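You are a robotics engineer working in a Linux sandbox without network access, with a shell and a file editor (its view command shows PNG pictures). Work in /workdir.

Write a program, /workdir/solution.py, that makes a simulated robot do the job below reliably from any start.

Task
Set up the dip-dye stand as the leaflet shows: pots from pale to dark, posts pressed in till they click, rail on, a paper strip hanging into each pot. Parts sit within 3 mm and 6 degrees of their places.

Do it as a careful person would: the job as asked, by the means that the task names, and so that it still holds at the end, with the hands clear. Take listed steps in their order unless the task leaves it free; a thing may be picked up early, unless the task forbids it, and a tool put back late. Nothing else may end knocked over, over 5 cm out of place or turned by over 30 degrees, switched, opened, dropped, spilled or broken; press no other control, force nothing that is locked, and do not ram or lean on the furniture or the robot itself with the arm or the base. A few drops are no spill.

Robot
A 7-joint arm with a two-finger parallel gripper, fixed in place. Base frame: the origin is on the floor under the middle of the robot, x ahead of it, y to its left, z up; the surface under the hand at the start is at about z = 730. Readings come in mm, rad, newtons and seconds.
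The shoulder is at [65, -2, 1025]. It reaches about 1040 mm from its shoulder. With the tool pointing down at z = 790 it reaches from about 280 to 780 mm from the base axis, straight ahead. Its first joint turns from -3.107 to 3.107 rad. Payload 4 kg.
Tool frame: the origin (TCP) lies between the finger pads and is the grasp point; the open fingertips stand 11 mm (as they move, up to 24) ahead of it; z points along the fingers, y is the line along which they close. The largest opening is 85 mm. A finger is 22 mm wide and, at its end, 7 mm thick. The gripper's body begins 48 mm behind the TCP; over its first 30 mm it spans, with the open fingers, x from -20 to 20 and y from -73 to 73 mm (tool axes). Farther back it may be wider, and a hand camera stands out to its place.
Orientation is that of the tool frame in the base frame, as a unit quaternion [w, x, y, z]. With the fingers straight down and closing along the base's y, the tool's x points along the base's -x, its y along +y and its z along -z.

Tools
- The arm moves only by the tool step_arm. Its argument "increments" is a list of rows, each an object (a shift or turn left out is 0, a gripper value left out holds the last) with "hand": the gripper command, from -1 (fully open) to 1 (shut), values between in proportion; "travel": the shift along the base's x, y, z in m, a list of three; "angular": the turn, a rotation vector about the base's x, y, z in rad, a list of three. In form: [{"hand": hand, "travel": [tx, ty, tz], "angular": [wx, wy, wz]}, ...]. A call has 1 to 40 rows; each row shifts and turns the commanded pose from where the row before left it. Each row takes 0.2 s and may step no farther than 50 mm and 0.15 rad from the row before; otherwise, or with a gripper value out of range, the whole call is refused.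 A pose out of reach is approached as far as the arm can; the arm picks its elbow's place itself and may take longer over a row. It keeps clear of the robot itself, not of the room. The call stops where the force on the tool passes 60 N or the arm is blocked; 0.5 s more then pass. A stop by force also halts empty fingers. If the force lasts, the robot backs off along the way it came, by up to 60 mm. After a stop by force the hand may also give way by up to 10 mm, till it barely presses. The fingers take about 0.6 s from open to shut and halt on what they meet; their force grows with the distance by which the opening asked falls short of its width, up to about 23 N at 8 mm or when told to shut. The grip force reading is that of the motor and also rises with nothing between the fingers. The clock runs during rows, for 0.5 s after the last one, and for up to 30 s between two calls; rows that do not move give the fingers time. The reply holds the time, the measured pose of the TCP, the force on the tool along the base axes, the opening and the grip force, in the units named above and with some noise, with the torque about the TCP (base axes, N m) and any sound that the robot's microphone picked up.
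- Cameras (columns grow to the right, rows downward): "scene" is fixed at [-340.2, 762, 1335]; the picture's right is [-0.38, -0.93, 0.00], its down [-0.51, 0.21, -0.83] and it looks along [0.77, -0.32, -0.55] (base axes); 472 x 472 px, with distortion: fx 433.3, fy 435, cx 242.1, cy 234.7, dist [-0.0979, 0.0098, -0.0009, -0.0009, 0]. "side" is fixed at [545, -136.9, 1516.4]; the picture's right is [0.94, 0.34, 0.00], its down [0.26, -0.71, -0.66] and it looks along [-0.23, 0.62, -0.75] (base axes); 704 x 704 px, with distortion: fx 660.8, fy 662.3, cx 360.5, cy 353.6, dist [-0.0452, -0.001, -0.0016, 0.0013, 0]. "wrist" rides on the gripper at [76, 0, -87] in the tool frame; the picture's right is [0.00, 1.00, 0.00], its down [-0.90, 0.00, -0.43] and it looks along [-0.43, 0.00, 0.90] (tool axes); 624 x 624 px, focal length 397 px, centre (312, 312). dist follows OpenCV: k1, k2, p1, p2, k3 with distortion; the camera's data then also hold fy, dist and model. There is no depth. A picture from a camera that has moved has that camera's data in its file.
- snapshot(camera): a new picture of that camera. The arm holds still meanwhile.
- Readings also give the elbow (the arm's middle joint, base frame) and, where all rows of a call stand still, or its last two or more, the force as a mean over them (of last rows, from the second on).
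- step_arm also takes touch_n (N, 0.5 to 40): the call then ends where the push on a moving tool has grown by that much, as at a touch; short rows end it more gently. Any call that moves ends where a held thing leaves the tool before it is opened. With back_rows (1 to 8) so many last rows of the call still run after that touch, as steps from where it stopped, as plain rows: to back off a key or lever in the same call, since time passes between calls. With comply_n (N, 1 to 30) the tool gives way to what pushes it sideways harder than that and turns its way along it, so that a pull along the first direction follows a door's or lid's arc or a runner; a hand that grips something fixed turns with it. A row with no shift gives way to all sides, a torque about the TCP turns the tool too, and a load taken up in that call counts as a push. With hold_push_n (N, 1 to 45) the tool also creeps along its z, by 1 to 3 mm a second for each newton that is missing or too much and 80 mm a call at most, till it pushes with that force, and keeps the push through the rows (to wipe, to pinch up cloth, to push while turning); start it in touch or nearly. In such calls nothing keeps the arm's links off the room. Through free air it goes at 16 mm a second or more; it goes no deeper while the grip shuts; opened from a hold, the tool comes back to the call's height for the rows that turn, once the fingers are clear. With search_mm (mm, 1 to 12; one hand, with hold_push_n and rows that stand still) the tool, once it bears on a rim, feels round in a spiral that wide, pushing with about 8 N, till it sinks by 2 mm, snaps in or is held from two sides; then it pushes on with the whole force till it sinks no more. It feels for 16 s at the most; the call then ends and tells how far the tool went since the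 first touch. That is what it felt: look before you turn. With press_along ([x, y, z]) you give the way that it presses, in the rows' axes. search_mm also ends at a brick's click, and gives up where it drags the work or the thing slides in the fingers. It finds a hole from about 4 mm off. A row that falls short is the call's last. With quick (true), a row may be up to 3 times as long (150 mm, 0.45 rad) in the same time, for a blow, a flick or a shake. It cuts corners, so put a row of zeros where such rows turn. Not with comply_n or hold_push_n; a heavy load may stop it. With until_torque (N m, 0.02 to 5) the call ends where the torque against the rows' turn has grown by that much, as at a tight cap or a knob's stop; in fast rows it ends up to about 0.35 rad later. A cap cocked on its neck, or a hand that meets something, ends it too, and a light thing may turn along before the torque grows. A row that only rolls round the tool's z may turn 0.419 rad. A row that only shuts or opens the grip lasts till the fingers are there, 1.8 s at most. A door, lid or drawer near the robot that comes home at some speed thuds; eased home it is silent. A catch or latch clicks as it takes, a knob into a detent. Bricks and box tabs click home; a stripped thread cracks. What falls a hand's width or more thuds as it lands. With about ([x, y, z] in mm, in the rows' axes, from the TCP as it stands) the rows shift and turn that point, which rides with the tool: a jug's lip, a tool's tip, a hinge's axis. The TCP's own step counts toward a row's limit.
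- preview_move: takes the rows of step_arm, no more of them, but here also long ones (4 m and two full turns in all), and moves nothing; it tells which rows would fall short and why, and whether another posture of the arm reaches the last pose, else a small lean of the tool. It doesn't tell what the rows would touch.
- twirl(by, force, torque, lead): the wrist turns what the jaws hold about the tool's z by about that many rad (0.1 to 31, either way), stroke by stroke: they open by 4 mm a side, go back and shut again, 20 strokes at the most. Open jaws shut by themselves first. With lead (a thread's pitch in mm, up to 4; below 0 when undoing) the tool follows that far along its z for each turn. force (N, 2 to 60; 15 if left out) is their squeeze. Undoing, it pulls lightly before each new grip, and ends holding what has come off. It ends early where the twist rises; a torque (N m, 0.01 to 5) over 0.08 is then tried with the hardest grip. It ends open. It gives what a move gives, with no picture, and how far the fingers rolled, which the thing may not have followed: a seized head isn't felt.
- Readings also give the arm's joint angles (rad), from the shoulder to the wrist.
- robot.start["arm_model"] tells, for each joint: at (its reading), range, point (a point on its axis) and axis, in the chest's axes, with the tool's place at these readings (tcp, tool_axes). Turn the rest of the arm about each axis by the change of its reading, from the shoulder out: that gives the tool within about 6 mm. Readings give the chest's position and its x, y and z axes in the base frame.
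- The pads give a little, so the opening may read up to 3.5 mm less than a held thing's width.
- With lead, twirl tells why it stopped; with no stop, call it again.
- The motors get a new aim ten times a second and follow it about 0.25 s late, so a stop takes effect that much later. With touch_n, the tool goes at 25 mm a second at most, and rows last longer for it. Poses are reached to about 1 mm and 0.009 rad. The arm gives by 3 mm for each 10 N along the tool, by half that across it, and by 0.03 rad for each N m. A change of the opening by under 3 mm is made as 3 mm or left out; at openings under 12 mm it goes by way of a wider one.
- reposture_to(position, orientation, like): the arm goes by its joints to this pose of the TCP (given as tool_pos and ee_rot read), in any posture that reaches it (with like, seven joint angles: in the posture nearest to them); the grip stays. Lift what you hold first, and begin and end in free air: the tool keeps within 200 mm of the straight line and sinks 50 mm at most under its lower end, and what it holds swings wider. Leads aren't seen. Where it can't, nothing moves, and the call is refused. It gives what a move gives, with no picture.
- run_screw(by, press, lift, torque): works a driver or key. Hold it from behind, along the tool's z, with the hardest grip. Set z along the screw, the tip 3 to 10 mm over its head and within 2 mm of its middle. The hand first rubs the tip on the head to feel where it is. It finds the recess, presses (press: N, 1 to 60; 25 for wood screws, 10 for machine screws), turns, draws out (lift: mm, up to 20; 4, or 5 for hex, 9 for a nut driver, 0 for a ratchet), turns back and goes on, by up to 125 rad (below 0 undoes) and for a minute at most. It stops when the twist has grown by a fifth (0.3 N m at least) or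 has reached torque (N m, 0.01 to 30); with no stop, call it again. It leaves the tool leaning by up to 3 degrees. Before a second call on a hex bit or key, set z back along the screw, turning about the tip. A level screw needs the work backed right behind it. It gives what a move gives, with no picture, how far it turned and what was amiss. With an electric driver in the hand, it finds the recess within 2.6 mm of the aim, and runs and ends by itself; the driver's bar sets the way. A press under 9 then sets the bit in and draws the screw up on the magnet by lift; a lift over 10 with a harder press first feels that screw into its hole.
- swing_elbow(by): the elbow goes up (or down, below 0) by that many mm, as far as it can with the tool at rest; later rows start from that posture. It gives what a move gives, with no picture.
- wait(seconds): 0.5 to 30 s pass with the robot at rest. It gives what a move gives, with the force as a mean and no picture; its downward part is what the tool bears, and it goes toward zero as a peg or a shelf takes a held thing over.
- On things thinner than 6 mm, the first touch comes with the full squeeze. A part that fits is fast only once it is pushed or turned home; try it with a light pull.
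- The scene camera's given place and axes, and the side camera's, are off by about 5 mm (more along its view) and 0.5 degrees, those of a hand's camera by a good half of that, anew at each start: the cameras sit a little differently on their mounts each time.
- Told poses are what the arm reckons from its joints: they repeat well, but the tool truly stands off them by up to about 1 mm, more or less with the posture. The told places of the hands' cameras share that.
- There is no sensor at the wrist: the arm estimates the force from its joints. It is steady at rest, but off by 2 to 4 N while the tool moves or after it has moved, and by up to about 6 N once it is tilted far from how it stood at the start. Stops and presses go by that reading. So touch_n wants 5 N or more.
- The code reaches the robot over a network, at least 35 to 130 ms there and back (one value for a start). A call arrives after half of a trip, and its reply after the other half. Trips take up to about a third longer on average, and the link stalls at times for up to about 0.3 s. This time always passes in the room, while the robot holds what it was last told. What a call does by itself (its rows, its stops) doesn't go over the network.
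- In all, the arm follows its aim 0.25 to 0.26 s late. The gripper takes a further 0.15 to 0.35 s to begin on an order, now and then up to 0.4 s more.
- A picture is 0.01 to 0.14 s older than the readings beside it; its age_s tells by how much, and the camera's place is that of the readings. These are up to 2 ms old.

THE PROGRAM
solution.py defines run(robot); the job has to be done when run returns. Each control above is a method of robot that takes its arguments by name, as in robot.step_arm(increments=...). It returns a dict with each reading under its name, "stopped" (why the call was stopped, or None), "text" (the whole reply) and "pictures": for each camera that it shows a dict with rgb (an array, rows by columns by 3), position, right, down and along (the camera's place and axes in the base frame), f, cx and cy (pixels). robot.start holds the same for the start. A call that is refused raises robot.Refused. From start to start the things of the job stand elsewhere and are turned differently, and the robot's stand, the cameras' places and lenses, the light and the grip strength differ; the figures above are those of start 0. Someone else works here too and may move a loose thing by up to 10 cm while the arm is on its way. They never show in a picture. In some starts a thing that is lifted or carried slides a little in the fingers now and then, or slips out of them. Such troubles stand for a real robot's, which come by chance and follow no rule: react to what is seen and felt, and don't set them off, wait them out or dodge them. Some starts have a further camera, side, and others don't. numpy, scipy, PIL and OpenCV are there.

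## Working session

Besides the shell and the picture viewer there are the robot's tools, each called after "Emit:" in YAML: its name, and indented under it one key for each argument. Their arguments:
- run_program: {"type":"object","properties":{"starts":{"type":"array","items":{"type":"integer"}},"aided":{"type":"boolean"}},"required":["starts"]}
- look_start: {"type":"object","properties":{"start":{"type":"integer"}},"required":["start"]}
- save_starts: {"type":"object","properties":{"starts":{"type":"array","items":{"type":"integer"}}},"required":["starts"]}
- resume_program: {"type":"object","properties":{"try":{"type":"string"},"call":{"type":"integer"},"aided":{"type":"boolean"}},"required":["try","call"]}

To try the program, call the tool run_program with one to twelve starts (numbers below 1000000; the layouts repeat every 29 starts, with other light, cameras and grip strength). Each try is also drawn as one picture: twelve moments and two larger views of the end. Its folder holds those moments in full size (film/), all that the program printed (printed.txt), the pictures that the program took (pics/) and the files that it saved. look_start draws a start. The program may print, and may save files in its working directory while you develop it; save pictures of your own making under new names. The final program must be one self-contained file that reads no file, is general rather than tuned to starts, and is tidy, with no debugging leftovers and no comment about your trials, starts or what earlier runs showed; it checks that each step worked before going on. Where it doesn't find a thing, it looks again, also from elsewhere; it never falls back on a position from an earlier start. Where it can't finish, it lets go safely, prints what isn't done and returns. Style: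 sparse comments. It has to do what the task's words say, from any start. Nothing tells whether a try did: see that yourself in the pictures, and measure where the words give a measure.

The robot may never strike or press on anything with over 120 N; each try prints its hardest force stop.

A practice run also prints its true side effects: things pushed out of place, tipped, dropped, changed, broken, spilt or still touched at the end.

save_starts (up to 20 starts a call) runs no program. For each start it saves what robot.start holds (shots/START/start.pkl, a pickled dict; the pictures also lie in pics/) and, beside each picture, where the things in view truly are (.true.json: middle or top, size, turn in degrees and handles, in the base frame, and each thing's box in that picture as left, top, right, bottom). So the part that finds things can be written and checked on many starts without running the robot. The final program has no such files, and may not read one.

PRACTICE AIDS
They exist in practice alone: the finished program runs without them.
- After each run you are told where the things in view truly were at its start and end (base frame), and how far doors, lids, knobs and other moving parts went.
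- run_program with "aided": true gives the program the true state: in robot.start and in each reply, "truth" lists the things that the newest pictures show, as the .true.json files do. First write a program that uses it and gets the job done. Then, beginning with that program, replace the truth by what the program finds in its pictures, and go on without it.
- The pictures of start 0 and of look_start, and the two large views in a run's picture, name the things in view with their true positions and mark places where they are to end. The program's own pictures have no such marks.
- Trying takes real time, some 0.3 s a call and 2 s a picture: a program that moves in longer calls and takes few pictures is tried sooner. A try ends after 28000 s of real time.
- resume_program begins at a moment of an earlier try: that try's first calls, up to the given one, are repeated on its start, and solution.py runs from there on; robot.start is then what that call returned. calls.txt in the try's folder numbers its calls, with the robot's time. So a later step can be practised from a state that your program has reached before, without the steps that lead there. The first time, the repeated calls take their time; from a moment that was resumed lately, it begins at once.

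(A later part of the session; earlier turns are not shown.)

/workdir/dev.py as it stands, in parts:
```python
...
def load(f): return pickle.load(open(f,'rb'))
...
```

View /workdir/pics/a.png

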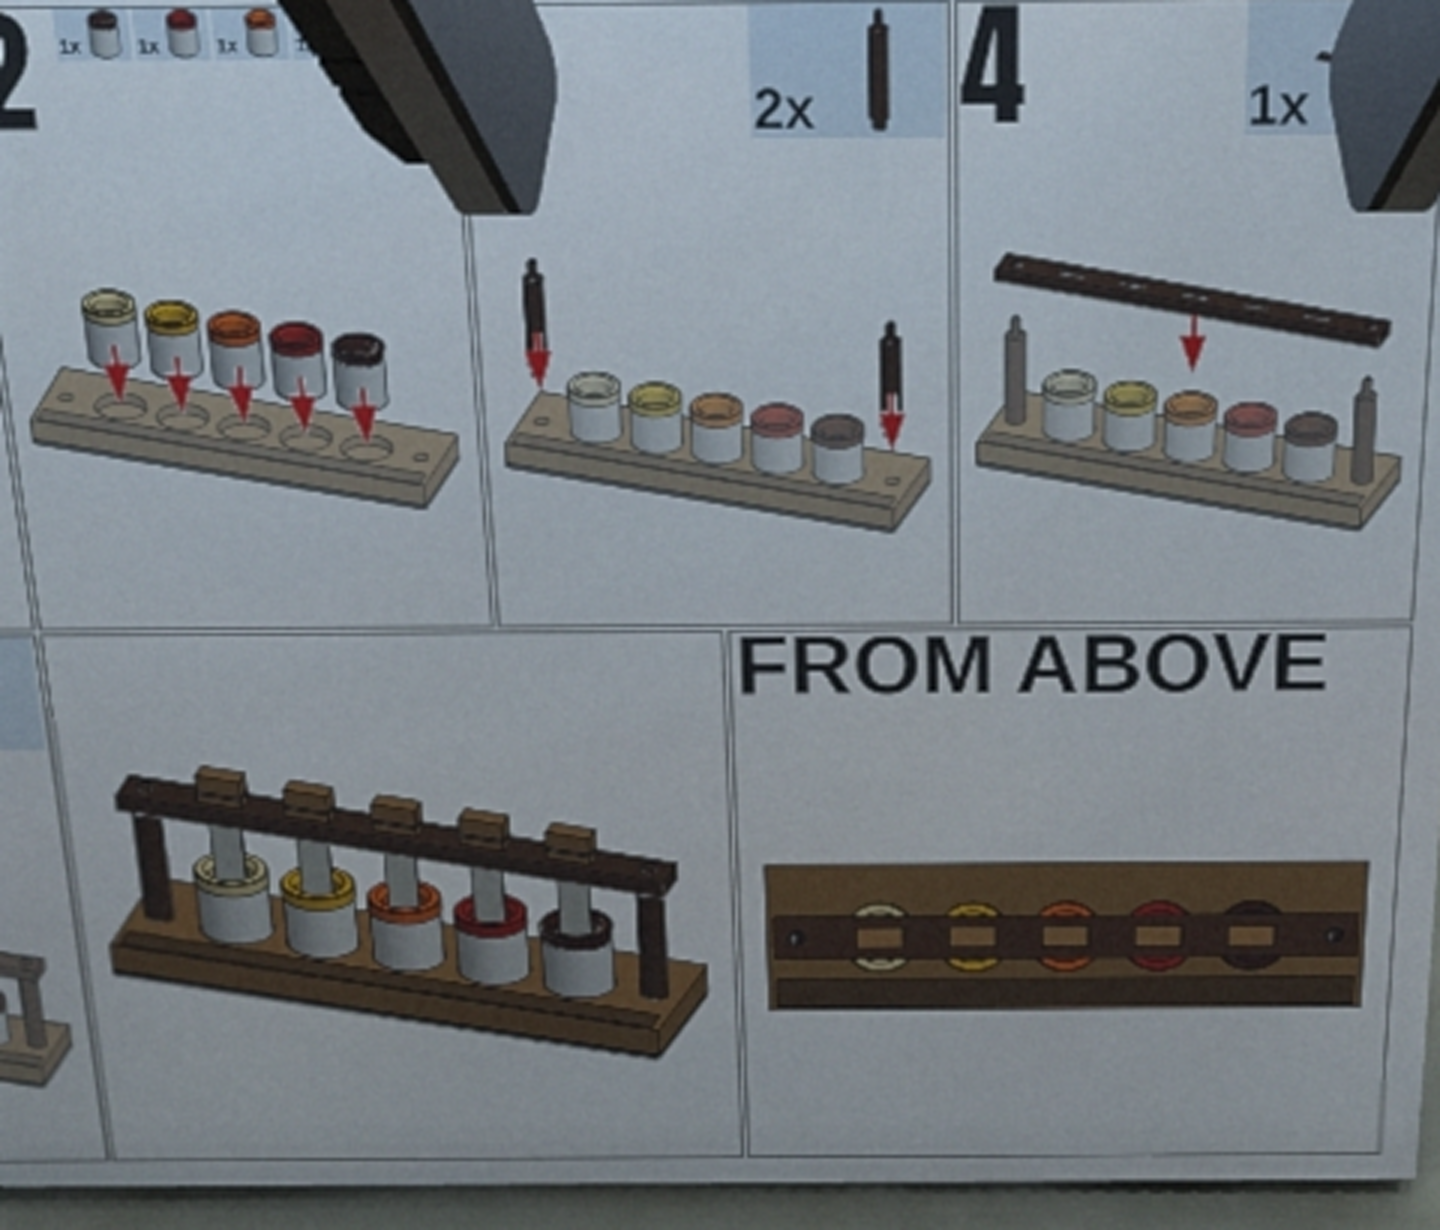

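View /workdir/pics/b.png

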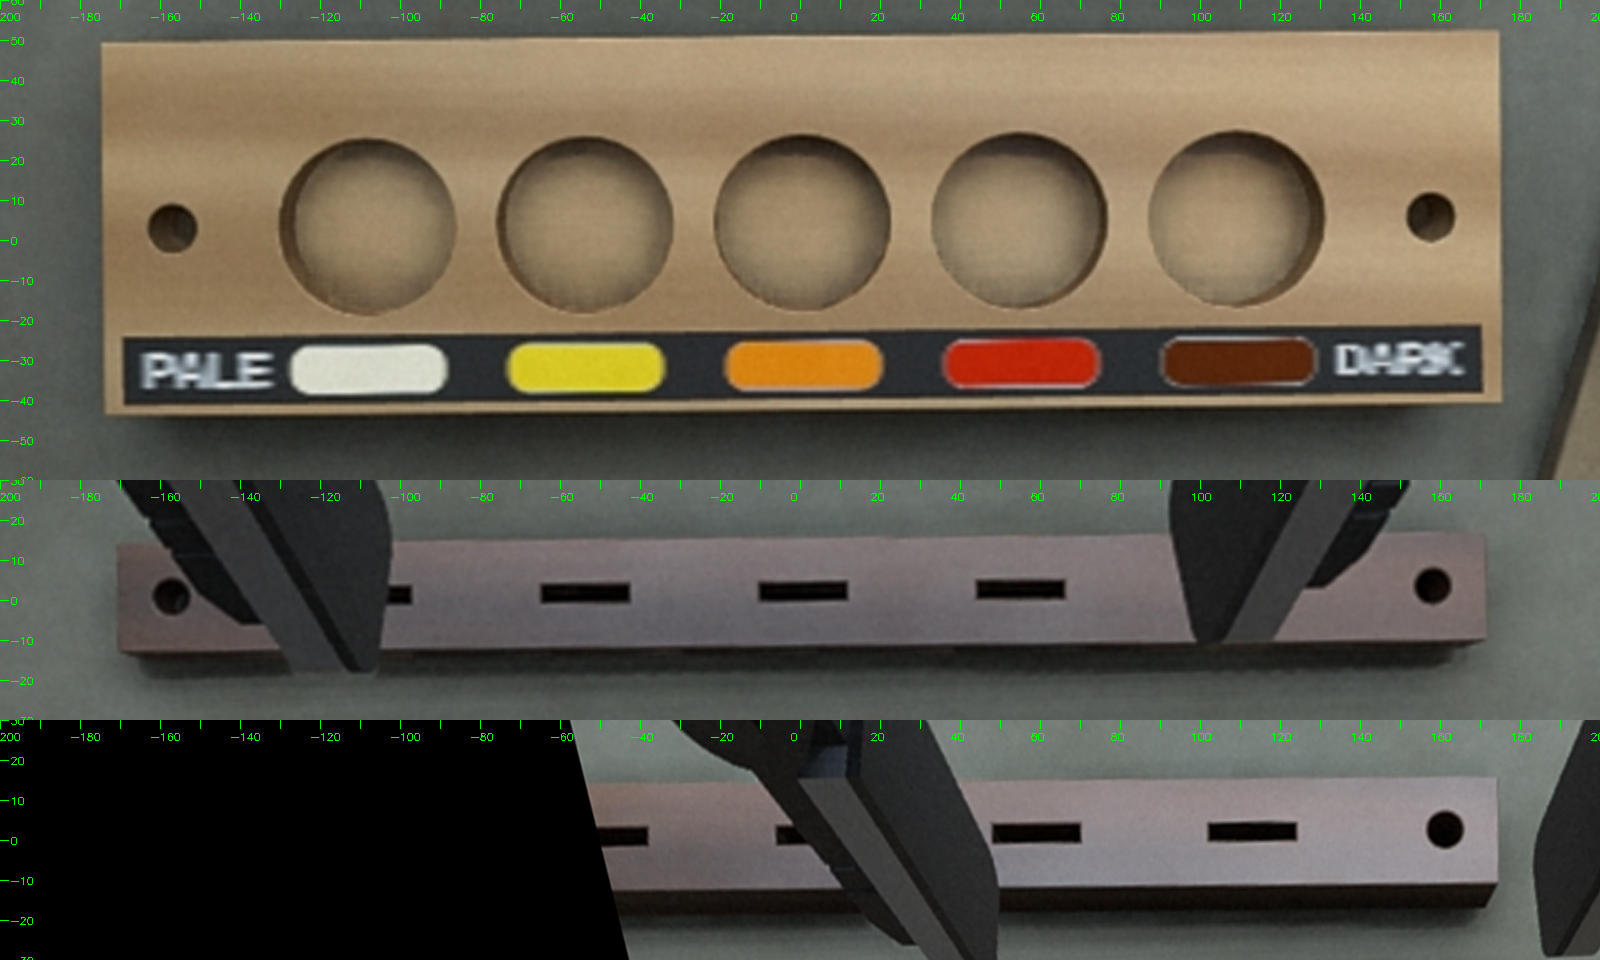

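```bash
cd /workdir; cat > lib0.py <<'E'
import numpy as np, cv2, pickle, time
from scipy.spatial.transform import Rotation as Rot
LOG = open('log.txt', 'w')
def log(*a): print(*a, file=LOG, flush=True)
def attitude(h, t=0.0):
    h, t = np.radians([h, t])
    c, s = np.cos(t), np.sin(t)
    return Rot.from_rotvec([0, 0, h]).as_matrix() @ np.array([[c, 0, s], [0, -1, 0], [s, 0, -c]])
def ax(deg):
    a=np.radians(deg); return np.array([np.cos(a),np.sin(a),0]),np.array([-np.sin(a),np.cos(a),0])
def aim(target, h, t, dist):
    R = attitude(h, t)
    cam = np.array(target) - dist * (R @ np.array([-0.43, 0, 0.903]))
    return cam - R @ np.array([76, 0, -87.]), R
class Arm:
    def __init__(s, robot):
        s.r = robot; s.take(robot.start); s.cp = s.p.copy(); s.cR = s.R.copy(); s.n = 0
    def take(s, o):
        s.o = o; s.p = np.array(o['tool_pos']); q = o['ee_rot']
        s.R = Rot.from_quat([q[1], q[2], q[3], q[0]]).as_matrix()
        return o
    def go(s, p, R=None, hand=None, v=45, w=0.14, **kw):
        R = s.R if R is None else R
        d = np.array(p, float) - s.p; rv = Rot.from_matrix(R @ s.R.T).as_rotvec()
        n = int(max(1, np.ceil(np.linalg.norm(d) / v), np.ceil(np.linalg.norm(rv) / w)))
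        row = {'travel': list(d / n / 1000), 'angular': list(rv / n)}
        if hand is not None: row['hand'] = hand
        o = s.take(s.r.step_arm(increments=[row] * n, **kw))
        log('go', np.round(p, 1), 'err', np.round(s.p-p,1), np.round(np.degrees(Rot.from_matrix(R @ s.R.T).as_rotvec()), 2), o['stopped'], o['ft_force'], o['joint angles'], o['width'])
        return o
    def snap(s, name, cam='wrist'):
        o = s.r.snapshot(camera=cam)
        pic = o['pictures'][cam]
        pickle.dump(o, open(name + '.pkl', 'wb'))
        return pic
E
cat lib0.py > solution.py; cat >> solution.py <<'E'

def run(robot):
    a = Arm(robot)
    T = {}
    for t in robot.start['truth']: T.setdefault(t['name'], []).append(t)
    B = np.array(T['dip stand base'][0]['centre']); B[2] = 756; yaw = T['dip stand base'][0]['yaw']
    u, v = ax(yaw)
    h = yaw + 90
    for i, (dh, t, dist, du) in enumerate([(0, 25, 400, 0), (0, 25, 260, 0), (0, 5, 250, 0), (0, 45, 250, 0), (70, 25, 260, 0), (-70, 25, 260, 0), (-90, 10, 200, 80), (90, 10, 200, -80), (0, 25, 170, 100), (0, 25, 170, -100), (90, 30, 170, 0)]):
        a.go(*aim(B + du * u, h + dh, t, dist)); a.snap('cal%d' % i)
    p, R = a.p.copy(), a.R.copy()
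    for k in range(3): a.take(robot.step_arm(increments=[{}])); log('zero', a.p - p, a.o['ee_rot'], a.o['ft_force'])
    for k in range(6): a.take(robot.step_arm(increments=[{'travel': [.0003, 0, 0]}])); log('x+.3', a.p - p, a.o['ee_rot'], a.o['ft_force'])
    for k in range(6): a.take(robot.step_arm(increments=[{'travel': [-.0003, 0, 0]}])); log('x-.3', a.p - p, a.o['ee_rot'], a.o['ft_force'])
    for k in range(4): a.take(robot.step_arm(increments=[{'travel': [0, 0, -.005]}])); log('z-5', a.p - p, a.o['ee_rot'], a.o['ft_force'])
    p, R = aim(B, h, 25, 300)
    for k in range(5): a.go(p, R)
    for hand in (-.5, 0, .25, .5, 1):
        a.take(robot.step_arm(increments=[{'hand': hand}])); log('hand', hand, a.o['width'], a.o['finger_force'], a.o['clock']); a.snap('hand%s' % hand)
    a.go(p, R, hand=-1)
    P = np.array(T['brown dye pot'][0]['centre'])
    a.go(*aim(P, np.degrees(np.arctan2(P[1], P[0] - 60)), 35, 330)); a.snap('pots')
    H = np.array(T['paper strip'][2]['centre']); hy = T['paper strip'][2]['yaw']
    a.go(*aim(H, hy + 90, 35, 300)); a.snap('hold')
    a.go(*aim(H, hy + 90, 55, 220)); a.snap('hold2')
    a.go(*aim(H, hy + 30, 50, 220)); a.snap('hold3')
    log(robot.preview_move(increments=[{'travel': [.3, 0, 0]}]))
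E
```

```text
(no output)
```

Emit:
run_program:
  starts: [1,28]
  aided: true

```text
start 1: the program ran to its end; ended at 75 s after 66 calls; force stops 0; side effects: none; picture: runs/004_start1/film.png
truly, at the start (base frame, mm): dip stand base middle [354.0, 354.0, 743.0], turned -42.0 degrees; cream dye pot middle [198.0, 613.0, 762.0], turned -51.0 degrees; yellow dye pot middle [33.0, 594.0, 762.0], turned -51.0 degrees; orange dye pot middle [90.0, 524.0, 762.0], turned -51.0 degrees; red dye pot middle [141.0, 683.0, 762.0], turned -51.0 degrees; brown dye pot middle [115.0, 604.0, 762.0], turned -51.0 degrees; slotted rail middle [424.0, 421.0, 736.0], turned -44.0 degrees; paper strip middle [540.0, 67.0, 796.0], turned -59.0 degrees; paper strip middle [576.0, 89.0, 796.0], turned -59.0 degrees; paper strip middle [612.0, 110.0, 796.0], turned -59.0 degrees; paper strip middle [648.0, 132.0, 796.0], turned -59.0 degrees; paper strip middle [684.0, 154.0, 796.0], turned -59.0 degrees; rail post middle [534.0, 172.0, 799.0], turned -59.0 degrees; rail post middle [594.0, 208.0, 799.0], turned -59.0 degrees; dip stand leaflet middle [539.0, 589.0, 863.0], turned -44.0 degrees; strip holder middle [589.0, 149.0, 780.0], turned -59.0 degrees
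truly, at the end (base frame, mm): dip stand base middle [354.0, 354.0, 743.0], turned -42.0 degrees; cream dye pot middle [198.0, 613.0, 762.0], turned -51.0 degrees; yellow dye pot middle [33.0, 594.0, 762.0], turned -51.0 degrees; orange dye pot middle [90.0, 524.0, 762.0], turned -51.0 degrees; red dye pot middle [141.0, 683.0, 762.0], turned -51.0 degrees; brown dye pot middle [115.0, 604.0, 762.0], turned -51.0 degrees; slotted rail middle [424.0, 421.0, 736.0], turned -44.0 degrees; paper strip middle [540.0, 67.0, 796.0], turned -59.0 degrees; paper strip middle [576.0, 89.0, 796.0], turned -59.0 degrees; paper strip middle [612.0, 110.0, 796.0], turned -59.0 degrees; paper strip middle [648.0, 132.0, 796.0], turned -59.0 degrees; paper strip middle [684.0, 154.0, 796.0], turned -59.0 degrees; rail post middle [534.0, 172.0, 799.0], turned -59.0 degrees; rail post middle [594.0, 208.0, 799.0], turned -59.0 degrees; strip holder middle [589.0, 149.0, 780.0], turned -59.0 degrees; dip stand leaflet middle [539.0, 589.0, 863.0], turned -44.0 degrees

start 28: the program ran to its end; ended at 59 s after 66 calls; force stops 0; side effects: none; picture: runs/004_start28/film.png
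truly, at the start (base frame, mm): dip stand base middle [455.0, 429.0, 743.0], turned -44.0 degrees; cream dye pot middle [351.0, 689.0, 762.0], turned -48.0 degrees; yellow dye pot middle [186.0, 663.0, 762.0], turned -48.0 degrees; orange dye pot middle [246.0, 596.0, 762.0], turned -48.0 degrees; red dye pot middle [291.0, 756.0, 762.0], turned -48.0 degrees; brown dye pot middle [269.0, 676.0, 762.0], turned -48.0 degrees; slotted rail middle [544.0, 492.0, 736.0], turned -38.0 degrees; paper strip middle [667.0, 131.0, 796.0], turned -53.0 degrees; paper strip middle [701.0, 156.0, 796.0], turned -53.0 degrees; paper strip middle [734.0, 181.0, 796.0], turned -53.0 degrees; paper strip middle [768.0, 206.0, 796.0], turned -53.0 degrees; paper strip middle [801.0, 231.0, 796.0], turned -53.0 degrees; rail post middle [651.0, 235.0, 799.0], turned -53.0 degrees; rail post middle [707.0, 277.0, 799.0], turned -53.0 degrees
truly, at the end (base frame, mm): dip stand base middle [455.0, 429.0, 743.0], turned -44.0 degrees; cream dye pot middle [351.0, 689.0, 762.0], turned -48.0 degrees; yellow dye pot middle [186.0, 663.0, 762.0], turned -48.0 degrees; orange dye pot middle [246.0, 596.0, 762.0], turned -48.0 degrees; red dye pot middle [291.0, 756.0, 762.0], turned -48.0 degrees; brown dye pot middle [269.0, 676.0, 762.0], turned -48.0 degrees; slotted rail middle [544.0, 492.0, 736.0], turned -38.0 degrees; paper strip middle [667.0, 131.0, 796.0], turned -53.0 degrees; paper strip middle [701.0, 156.0, 796.0], turned -53.0 degrees; paper strip middle [734.0, 181.0, 796.0], turned -53.0 degrees; paper strip middle [768.0, 206.0, 796.0], turned -53.0 degrees; paper strip middle [801.0, 231.0, 796.0], turned -53.0 degrees; rail post middle [651.0, 235.0, 799.0],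 turned -53.0 degrees; rail post middle [707.0, 277.0, 799.0], turned -53.0 degrees; strip holder middle [707.0, 217.0, 780.0], turned -53.0 degrees; dip stand leaflet middle [694.0, 648.0, 863.0], turned -43.0 degrees
```

```bash
cd /workdir; ls runs; cat runs/*_start28/log.txt
```

```text
003_start1
004_start1
004_start28
go [ 434.9  408.2 1045.1] err [-0.1  0.9  0. ] [-0.09  0.05  0.06] None [2.3, -1.8, -0.8] [1.066, 0.305, 0.314, 1.602, -0.136, 0.813, 0.086] 85.2
go [434.2 407.4 905.1] err [ 0.  -0.3  0. ] [ 0.19  0.04 -0.01] None [0.6, -0.2, -2.2] [0.984, 0.475, 0.209, 1.848, -0.223, 0.4, 0.173] 85.2
go [468.4 442.9 897. ] err [ 0.5 -1.2 -0.6] [ 0.06 -0.12  0.05] None [0.2, 1.3, -1.6] [0.901, 0.752, 0.152, 1.239, -0.122, 1.072, 0.063] 85.2
go [402.3 374.4 876.4] err [-0.3  1.4  1.2] [-0.18  0.31 -0.03] None [1.4, -0.1, 0.7] [0.763, 0.496, -0.113, 2.36, -0.166, -0.511, 0.143] 85.2
go [468.2 402.  905.1] err [ 0.5 -1.1 -0.6] [ 0.19 -0.04 -0.07] None [-1.0, -0.7, -1.1] [0.021, 1.014, -1.154, 1.363, 0.559, 1.072, 0.972] 85.2
go [427.6 441.2 905.1] err [-1.5 -0.2 -1.3] [-0.11 -0.2  -0.26] None [0.3, 1.8, -1.5] [1.162, 0.723, 0.105, 1.367, 0.419, 1.063, -1.709] 85.2
go [507.9 377.9 849.9] err [ 1.1 -0.6 -0. ] [0.13 0.23 0.11] None [-0.2, 0.4, -0.8] [0.819, 0.826, 0.056, 1.262, 0.157, 1.054, -1.628] 85.2
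go [402.1 480.1 849.9] err [ 35.9 -33.5  -0.4] [  0.24   0.46 -60.63] None [-1.6, 1.3, -0.7] [1.293, 1.401, 1.74, 1.058, -1.487, 1.965, -3.06] 85.2
go [505.6 337.4 815.1] err [-67.3 108.9  34.7] [  17.87   10.72 -149.46] None [-1.6, 1.3, -0.7] [1.292, 1.4, 1.738, 1.058, -1.485, 1.965, -3.06] 85.2
go [361.7 476.4 815.1] err [ 76.6 -30.1  34.6] [  17.87   10.72 -149.46] None [-1.6, 1.4, -0.7] [1.292, 1.4, 1.738, 1.058, -1.485, 1.965, -3.06] 85.2
go [480.7 404.2 812.1] err [-44.5  41.5  36.5] [  5.15  20.71 -59.98] None [-1.1, 1.2, -0.5] [1.299, 1.401, 1.738, 1.07, -1.484, 1.963, -3.053] 85.2
zero [0.1 0.  0.1] [-0.083, -0.144, 0.986, -0.013] [-1.0, 1.3, -0.5]
zero [0.1 0.  0.1] [-0.083, -0.144, 0.986, -0.013] [-1.0, 1.3, -0.5]
zero [0.1 0.  0.1] [-0.083, -0.144, 0.986, -0.013] [-1.0, 1.2, -0.5]
x+.3 [0.1 0.  0.1] [-0.083, -0.144, 0.986, -0.013] [-1.0, 1.2, -0.6]
x+.3 [ 0.9 -0.3  0.3] [-0.083, -0.144, 0.986, -0.013] [-1.0, 0.8, -0.9]
x+.3 [ 0.9 -0.3  0.4] [-0.083, -0.144, 0.986, -0.013] [-0.9, 0.8, -1.0]
x+.3 [ 0.9 -0.3  0.3] [-0.083, -0.144, 0.986, -0.013] [-0.9, 0.8, -0.9]
x+.3 [ 0.9 -0.3  0.3] [-0.083, -0.144, 0.986, -0.013] [-0.9, 0.8, -1.0]
x+.3 [ 2.  -0.6  0.3] [-0.083, -0.144, 0.986, -0.013] [-0.6, 0.5, -0.6]
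x-.3 [ 1.8 -0.5  0.3] [-0.083, -0.144, 0.986, -0.013] [-0.5, 0.4, -0.6]
x-.3 [0.6 0.1 0.6] [-0.083, -0.144, 0.986, -0.013] [0.4, 0.9, 0.1]
x-.3 [ 0.7 -0.1  0.6] [-0.083, -0.144, 0.986, -0.013] [0.3, 0.9, 0.1]
x-.3 [ 0.7 -0.1  0.6] [-0.083, -0.144, 0.986, -0.013] [0.4, 0.8, 0.1]
x-.3 [ 0.7 -0.1  0.6] [-0.083, -0.144, 0.986, -0.013] [0.3, 0.8, 0.2]
x-.3 [0.1 0.3 0.5] [-0.084, -0.144, 0.986, -0.012] [-0.3, 0.5, 0.1]
z-5 [ 0.2  0.5 -4.9] [-0.083, -0.144, 0.986, -0.013] [-0.7, 0.2, 0.2]
z-5 [ 0.7  0.3 -9.6] [-0.083, -0.144, 0.986, -0.013] [-1.4, 1.4, 0.4]
z-5 [  0.    0.4 -14.4] [-0.083, -0.144, 0.986, -0.013] [-1.3, 0.0, 0.4]
z-5 [  0.6   0.6 -19.7] [-0.083, -0.144, 0.986, -0.013] [0.4, 0.0, 0.0]
go [434.4 407.6 945.1] err [   1.7   37.8 -115.8] [  17.12   10.38 -148.47] None [1.2, 1.6, -0.1] [1.297, 1.429, 1.723, 1.084, -1.504, 1.946, -3.061] 85.2
go [434.4 407.6 945.1] err [   1.8   37.8 -115.7] [  17.06   10.52 -148.44] None [1.1, 1.5, -0.1] [1.295, 1.429, 1.723, 1.084, -1.503, 1.946, -3.061] 85.2
go [434.4 407.6 945.1] err [   1.8   37.8 -115.7] [  17.06   10.52 -148.44] None [1.2, 1.4, 0.0] [1.295, 1.429, 1.723, 1.084, -1.503, 1.946, -3.061] 85.2
go [434.4 407.6 945.1] err [   1.8   37.8 -115.8] [  17.06   10.52 -148.44] None [1.2, 1.6, -0.1] [1.295, 1.429, 1.723, 1.084, -1.503, 1.946, -3.061] 85.2
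go [434.4 407.6 945.1] err [   1.8   37.8 -115.7] [  17.06   10.52 -148.44] None [1.2, 1.5, -0.1] [1.295, 1.429, 1.723, 1.084, -1.503, 1.946, -3.061] 85.2
hand -0.5 64.3 0.0 45.1
hand 0 42.4 0.2 46.3
hand 0.25 32.5 0.1 47.6
hand 0.5 21.2 0.0 48.9
hand 1 0.0 14.9 50.2
go [434.4 407.6 945.1] err [   1.8   37.8 -115.7] [  17.06   10.52 -148.44] None [1.3, 1.6, -0.1] [1.295, 1.429, 1.723, 1.084, -1.503, 1.946, -3.061] 85.2
go [249.2 612.  972.6] err [ 187.  -166.6 -143.2] [  21.48   21.26 -120.41] None [1.3, 1.5, -0.2] [1.295, 1.429, 1.723, 1.084, -1.503, 1.946, -3.061] 85.2
go [684.4 143.6 977. ] err [-247.8  300.6 -146.7] [  31.28   15.38 -154.73] None [1.2, 0.6, -0.5] [1.292, 1.457, 1.784, 1.087, -1.557, 1.988, -3.067] 85.2
go [669.5 132.4 875.3] err [-232.3  309.7  -44.9] [  55.56   27.69 -146.5 ] None [1.5, 0.1, -0.4] [1.293, 1.456, 1.782, 1.108, -1.557, 1.984, -3.058] 85.2
go [666.3 209.8 882. ] err [ 0.6  0.9 -1.3] [ 0.31 -0.07  0.06] None [1.1, 0.1, -1.7] [1.318, 1.133, 1.227, 1.707, -0.766, 0.361, -0.468] 85.2
{'stopped': None, 'text': 'would fall short: row 1 (row 1: joint 4 at its end (1 is at the shoulder); short by 21.0 mm and 0.0 rad; no clear posture reaches the last pose from here; it does with the tool turned by [0.314, -0.14, 0.401] rad about the base axes)', 'would fall short': 'row 1 (row 1: joint 4 at its end (1 is at the shoulder); short by 21.0 mm and 0.0 rad; no clear posture reaches the last pose from here; it does with the tool turned by [0.314, -0.14, 0.401] rad about the base axes)', 'truth': [{'name': 'dip stand base', 'centre': [455.0, 429.0, 743.0], 'size': [360.0, 96.0, 26.0], 'yaw': -44.0, 'tilt': 0, 'foot_top_z': [730.0, 756.0]}, {'name': 'cream dye pot', 'centre': [351.0, 689.0, 762.0], 'size': [46.0, 46.0, 56.0], 'yaw': -48.0, 'tilt': 0, 'foot_top_z':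 [734.0, 790.0]}, {'name': 'yellow dye pot', 'centre': [186.0, 663.0, 762.0], 'size': [46.0, 46.0, 56.0], 'yaw': -48.0, 'tilt': 0, 'foot_top_z': [734.0, 790.0]}, {'name': 'orange dye pot', 'centre': [246.0, 596.0, 762.0], 'size': [46.0, 46.0, 56.0], 'yaw': -48.0, 'tilt': 0, 'foot_top_z': [734.0, 790.0]}, {'name': 'red dye pot', 'centre': [291.0, 756.0, 762.0], 'size': [46.0, 46.0, 56.0], 'yaw': -48.0, 'tilt': 0, 'foot_top_z': [734.0, 790.0]}, {'name': 'brown dye pot', 'centre': [269.0, 676.0, 762.0], 'size': [46.0, 46.0, 56.0], 'yaw': -48.0, 'tilt': 0, 'foot_top_z': [734.0, 790.0]}, {'name': 'slotted rail', 'centre': [544.0, 492.0, 736.0], 'size': [352.0, 28.0, 12.0], 'yaw': -38.0, 'tilt': 0, 'foot_top_z': [730.0, 742.0]}, {'name': 'paper strip', 'centre': [667.0, 131.0, 796.0], 'size': [28.0, 13.0, 108.0], 'yaw': -53.0, 'tilt': 0, 'foot_top_z': [742.0, 850.0]}, {'name': 'paper strip', 'centre': [701.0, 156.0, 796.0], 'size': [28.0, 13.0, 108.0], 'yaw': -53.0, 'tilt': 0, 'foot_top_z': [742.0, 850.0]}, {'name': 'paper strip', 'centre': [734.0, 181.0, 796.0], 'size': [28.0, 13.0, 108.0], 'yaw': -53.0, 'tilt': 0, 'foot_top_z': [742.0, 850.0]}, {'name': 'paper strip', 'centre': [768.0, 206.0, 796.0], 'size': [28.0, 13.0, 108.0], 'yaw': -53.0, 'tilt': 0, 'foot_top_z': [742.0, 850.0]}, {'name': 'paper strip', 'centre': [801.0, 231.0, 796.0], 'size': [28.0, 13.0, 108.0], 'yaw': -53.0, 'tilt': 0, 'foot_top_z': [742.0, 850.0]}, {'name': 'rail post', 'centre': [651.0, 235.0, 799.0], 'size': [18.0, 18.0, 115.0], 'yaw': -53.0, 'tilt': 0, 'foot_top_z': [742.0, 857.0]}, {'name': 'rail post', 'centre': [707.0, 277.0, 799.0], 'size': [18.0, 18.0, 115.0], 'yaw': -53.0, 'tilt': 0, 'foot_top_z': [742.0, 857.0]}, {'name': 'strip holder', 'centre': [707.0, 217.0, 780.0], 'size': [160.0, 230.0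, 100.0], 'yaw': -53.0, 'tilt': 0, 'foot_top_z': [730.0, 830.0]}, {'name': 'dip stand leaflet', 'centre': [694.0, 648.0, 863.0], 'size': [420.0, 193.0, 265.0], 'yaw': -43.0, 'tilt': 0, 'foot_top_z': [730.0, 995.0]}], 'pictures': {}}
```

```bash
cd /workdir; cut -c1-170 runs/004_start1/log.txt | grep -E '^go' ; python3 - <<'E'
from dev import *
R='runs/004_start1/'
g=lambda n:load(R+n+'.pkl')['pictures']['wrist']['rgb'][:,:,::-1]
ims=[g(n) for n in ['cal0','cal1','cal4','hand0.25','hand1','cal6']]
cv2.imwrite('pics/a.png',np.vstack([np.hstack(ims[:3]),np.hstack(ims[3:])]))
E
```

```text
go [ 334.7  332.5 1045.1] err [ 0.1 -0.   0.5] [-0.12  0.22  0.14] None [0.1, 1.0, -0.3] [0.935, 0.021, 0.04, 1.941, 0.038, 0.742, -0.082] 85.2
go [333.9 331.7 905.1] err [ 0.2 -0.5  0.2] [ 0.23 -0.11 -0.18] None [-1.9, 2.6, 1.0] [0.979, 0.25, 0.103, 2.22, -0.024, 0.241, -0.021] 85.2
go [366.9 368.3 897. ] err [ 0.5 -0.1 -0.8] [-0.03  0.01 -0.1 ] None [-1.3, -0.2, 1.2] [0.932, 0.499, 0.084, 1.721, -0.052, 0.838, 0.012] 85.2
go [303.3 297.6 876.4] err [12.7 14.7  4.5] [ 5.87 -5.52  0.04] None [-2.9, 2.0, -0.7] [0.761, 0.304, -0.188, 2.531, -0.314, -0.349, 0.244] 85.2
go [368.1 327.5 905.1] err [ 0.2 -0.3  0.2] [-0.25 -0.04 -0.07] None [-1.4, 1.2, -2.8] [-0.187, 0.82, -1.182, 1.808, 0.442, 0.841, 0.995] 85.2
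go [326.2 365.2 905.1] err [0.1 0.3 0.3] [-0.23 -0.48 -0.06] None [-1.2, 1.8, 1.5] [1.634, 0.546, 0.597, 1.805, 0.175, 0.845, -1.611] 85.2
go [408.7 304.8 849.9] err [ 0.7  0.6 -0.6] [ 0.12  0.03 -0.1 ] None [-1.4, 0.4, -0.8] [1.148, 0.625, 0.476, 1.759, -0.134, 0.803, -1.391] 85.2
go [299.3 403.2 849.9] err [-0.2  0.3 -0.3] [0.05 0.01 0.25] None [0.7, -0.7, -1.1] [0.475, 0.717, -0.703, 1.728, 0.37, 0.824, 1.117] 85.2
go [407.7 264.2 815.1] err [ 0.5  0.2 -0.2] [-0.24 -0.08  0.08] None [0.0, 0.6, 0.5] [0.375, 0.529, -0.246, 2.288, -0.065, -0.086, 0.339] 85.2
go [259.1 398.1 815.1] err [ 0.7 -0.6  0. ] [ 0.01  0.04 -0.08] None [-1.8, 1.9, 0.5] [1.398, 0.525, 0.251, 2.267, -0.525, -0.056, 0.162] 85.2
go [380.6 330.1 812.1] err [-0.1  1.1  0.1] [ 0.   -0.07  0.22] None [-2.6, 0.5, -0.7] [-0.099, 1.098, -1.07, 1.665, 0.487, 0.915, 1.417] 85.2
go [334.1 331.9 945.1] err [0.1 0.8 1. ] [ 0.09 -0.11  0.43] None [0.2, 0.6, -2.5] [0.744, 0.175, -0.18, 2.142, 0.171, 0.401, -0.227] 85.2
go [334.1 331.9 945.1] err [-0.5 -0.8 -1.3] [ 0.14  0.36 -0.17] None [-0.8, 1.3, -0.4] [0.744, 0.175, -0.178, 2.155, 0.182, 0.382, -0.223] 85.2
go [334.1 331.9 945.1] err [0.3 0.5 0.4] [ 0.23 -0.11 -0.18] None [-1.5, 0.9, -0.4] [0.733, 0.176, -0.187, 2.142, 0.162, 0.401, -0.206] 85.2
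go [334.1 331.9 945.1] err [-0.6 -0.7 -0.2] [-0.2  -0.3  -0.17] None [-2.5, 0.1, 0.2] [0.717, 0.173, -0.195, 2.15, 0.145, 0.389, -0.187] 85.2
go [334.1 331.9 945.1] err [ 0.1 -0.3 -0.2] [-0.42  0.21  0.31] None [-2.5, -0.3, 1.8] [0.737, 0.171, -0.182, 2.155, 0.169, 0.379, -0.222] 85.2
go [334.1 331.9 945.1] err [ 0.3  0.2 -0.3] [-0.1  -0.26 -0.15] None [-1.1, -0.1, -1.1] [0.723, 0.176, -0.192, 2.147, 0.152, 0.391, -0.194] 84.8
go [108.9 537.2 972.6] err [-0.   0.2  0.1] [0.1  0.39 0.02] None [0.6, 1.8, 0.4] [1.237, 0.312, -0.307, 1.965, 0.4, 0.288, -0.368] 84.8
go [558.8  78.  977. ] err [-0.4  0.7  1.3] [-0.56  0.02 -0.08] None [-0.6, 0.5, -0.2] [-0.419, 0.29, -0.461, 2.002, -0.506, 0.391, 0.97] 84.8
go [542.7  68.4 875.3] err [ 0.7  0.2 -1.1] [0.14 0.03 0.08] None [-1.5, 1.2, 0.6] [-0.962, 1.028, -1.114, 2.409, -0.194, -0.593, 1.215] 84.8
go [547.6 145.7 882. ] err [-0.4 -0.5  1.2] [-0.13  0.04  0.08] None [-3.7, 0.0, -0.9] [0.099, 0.92, -1.005, 2.047, -1.421, -1.524, 0.609] 84.8
```

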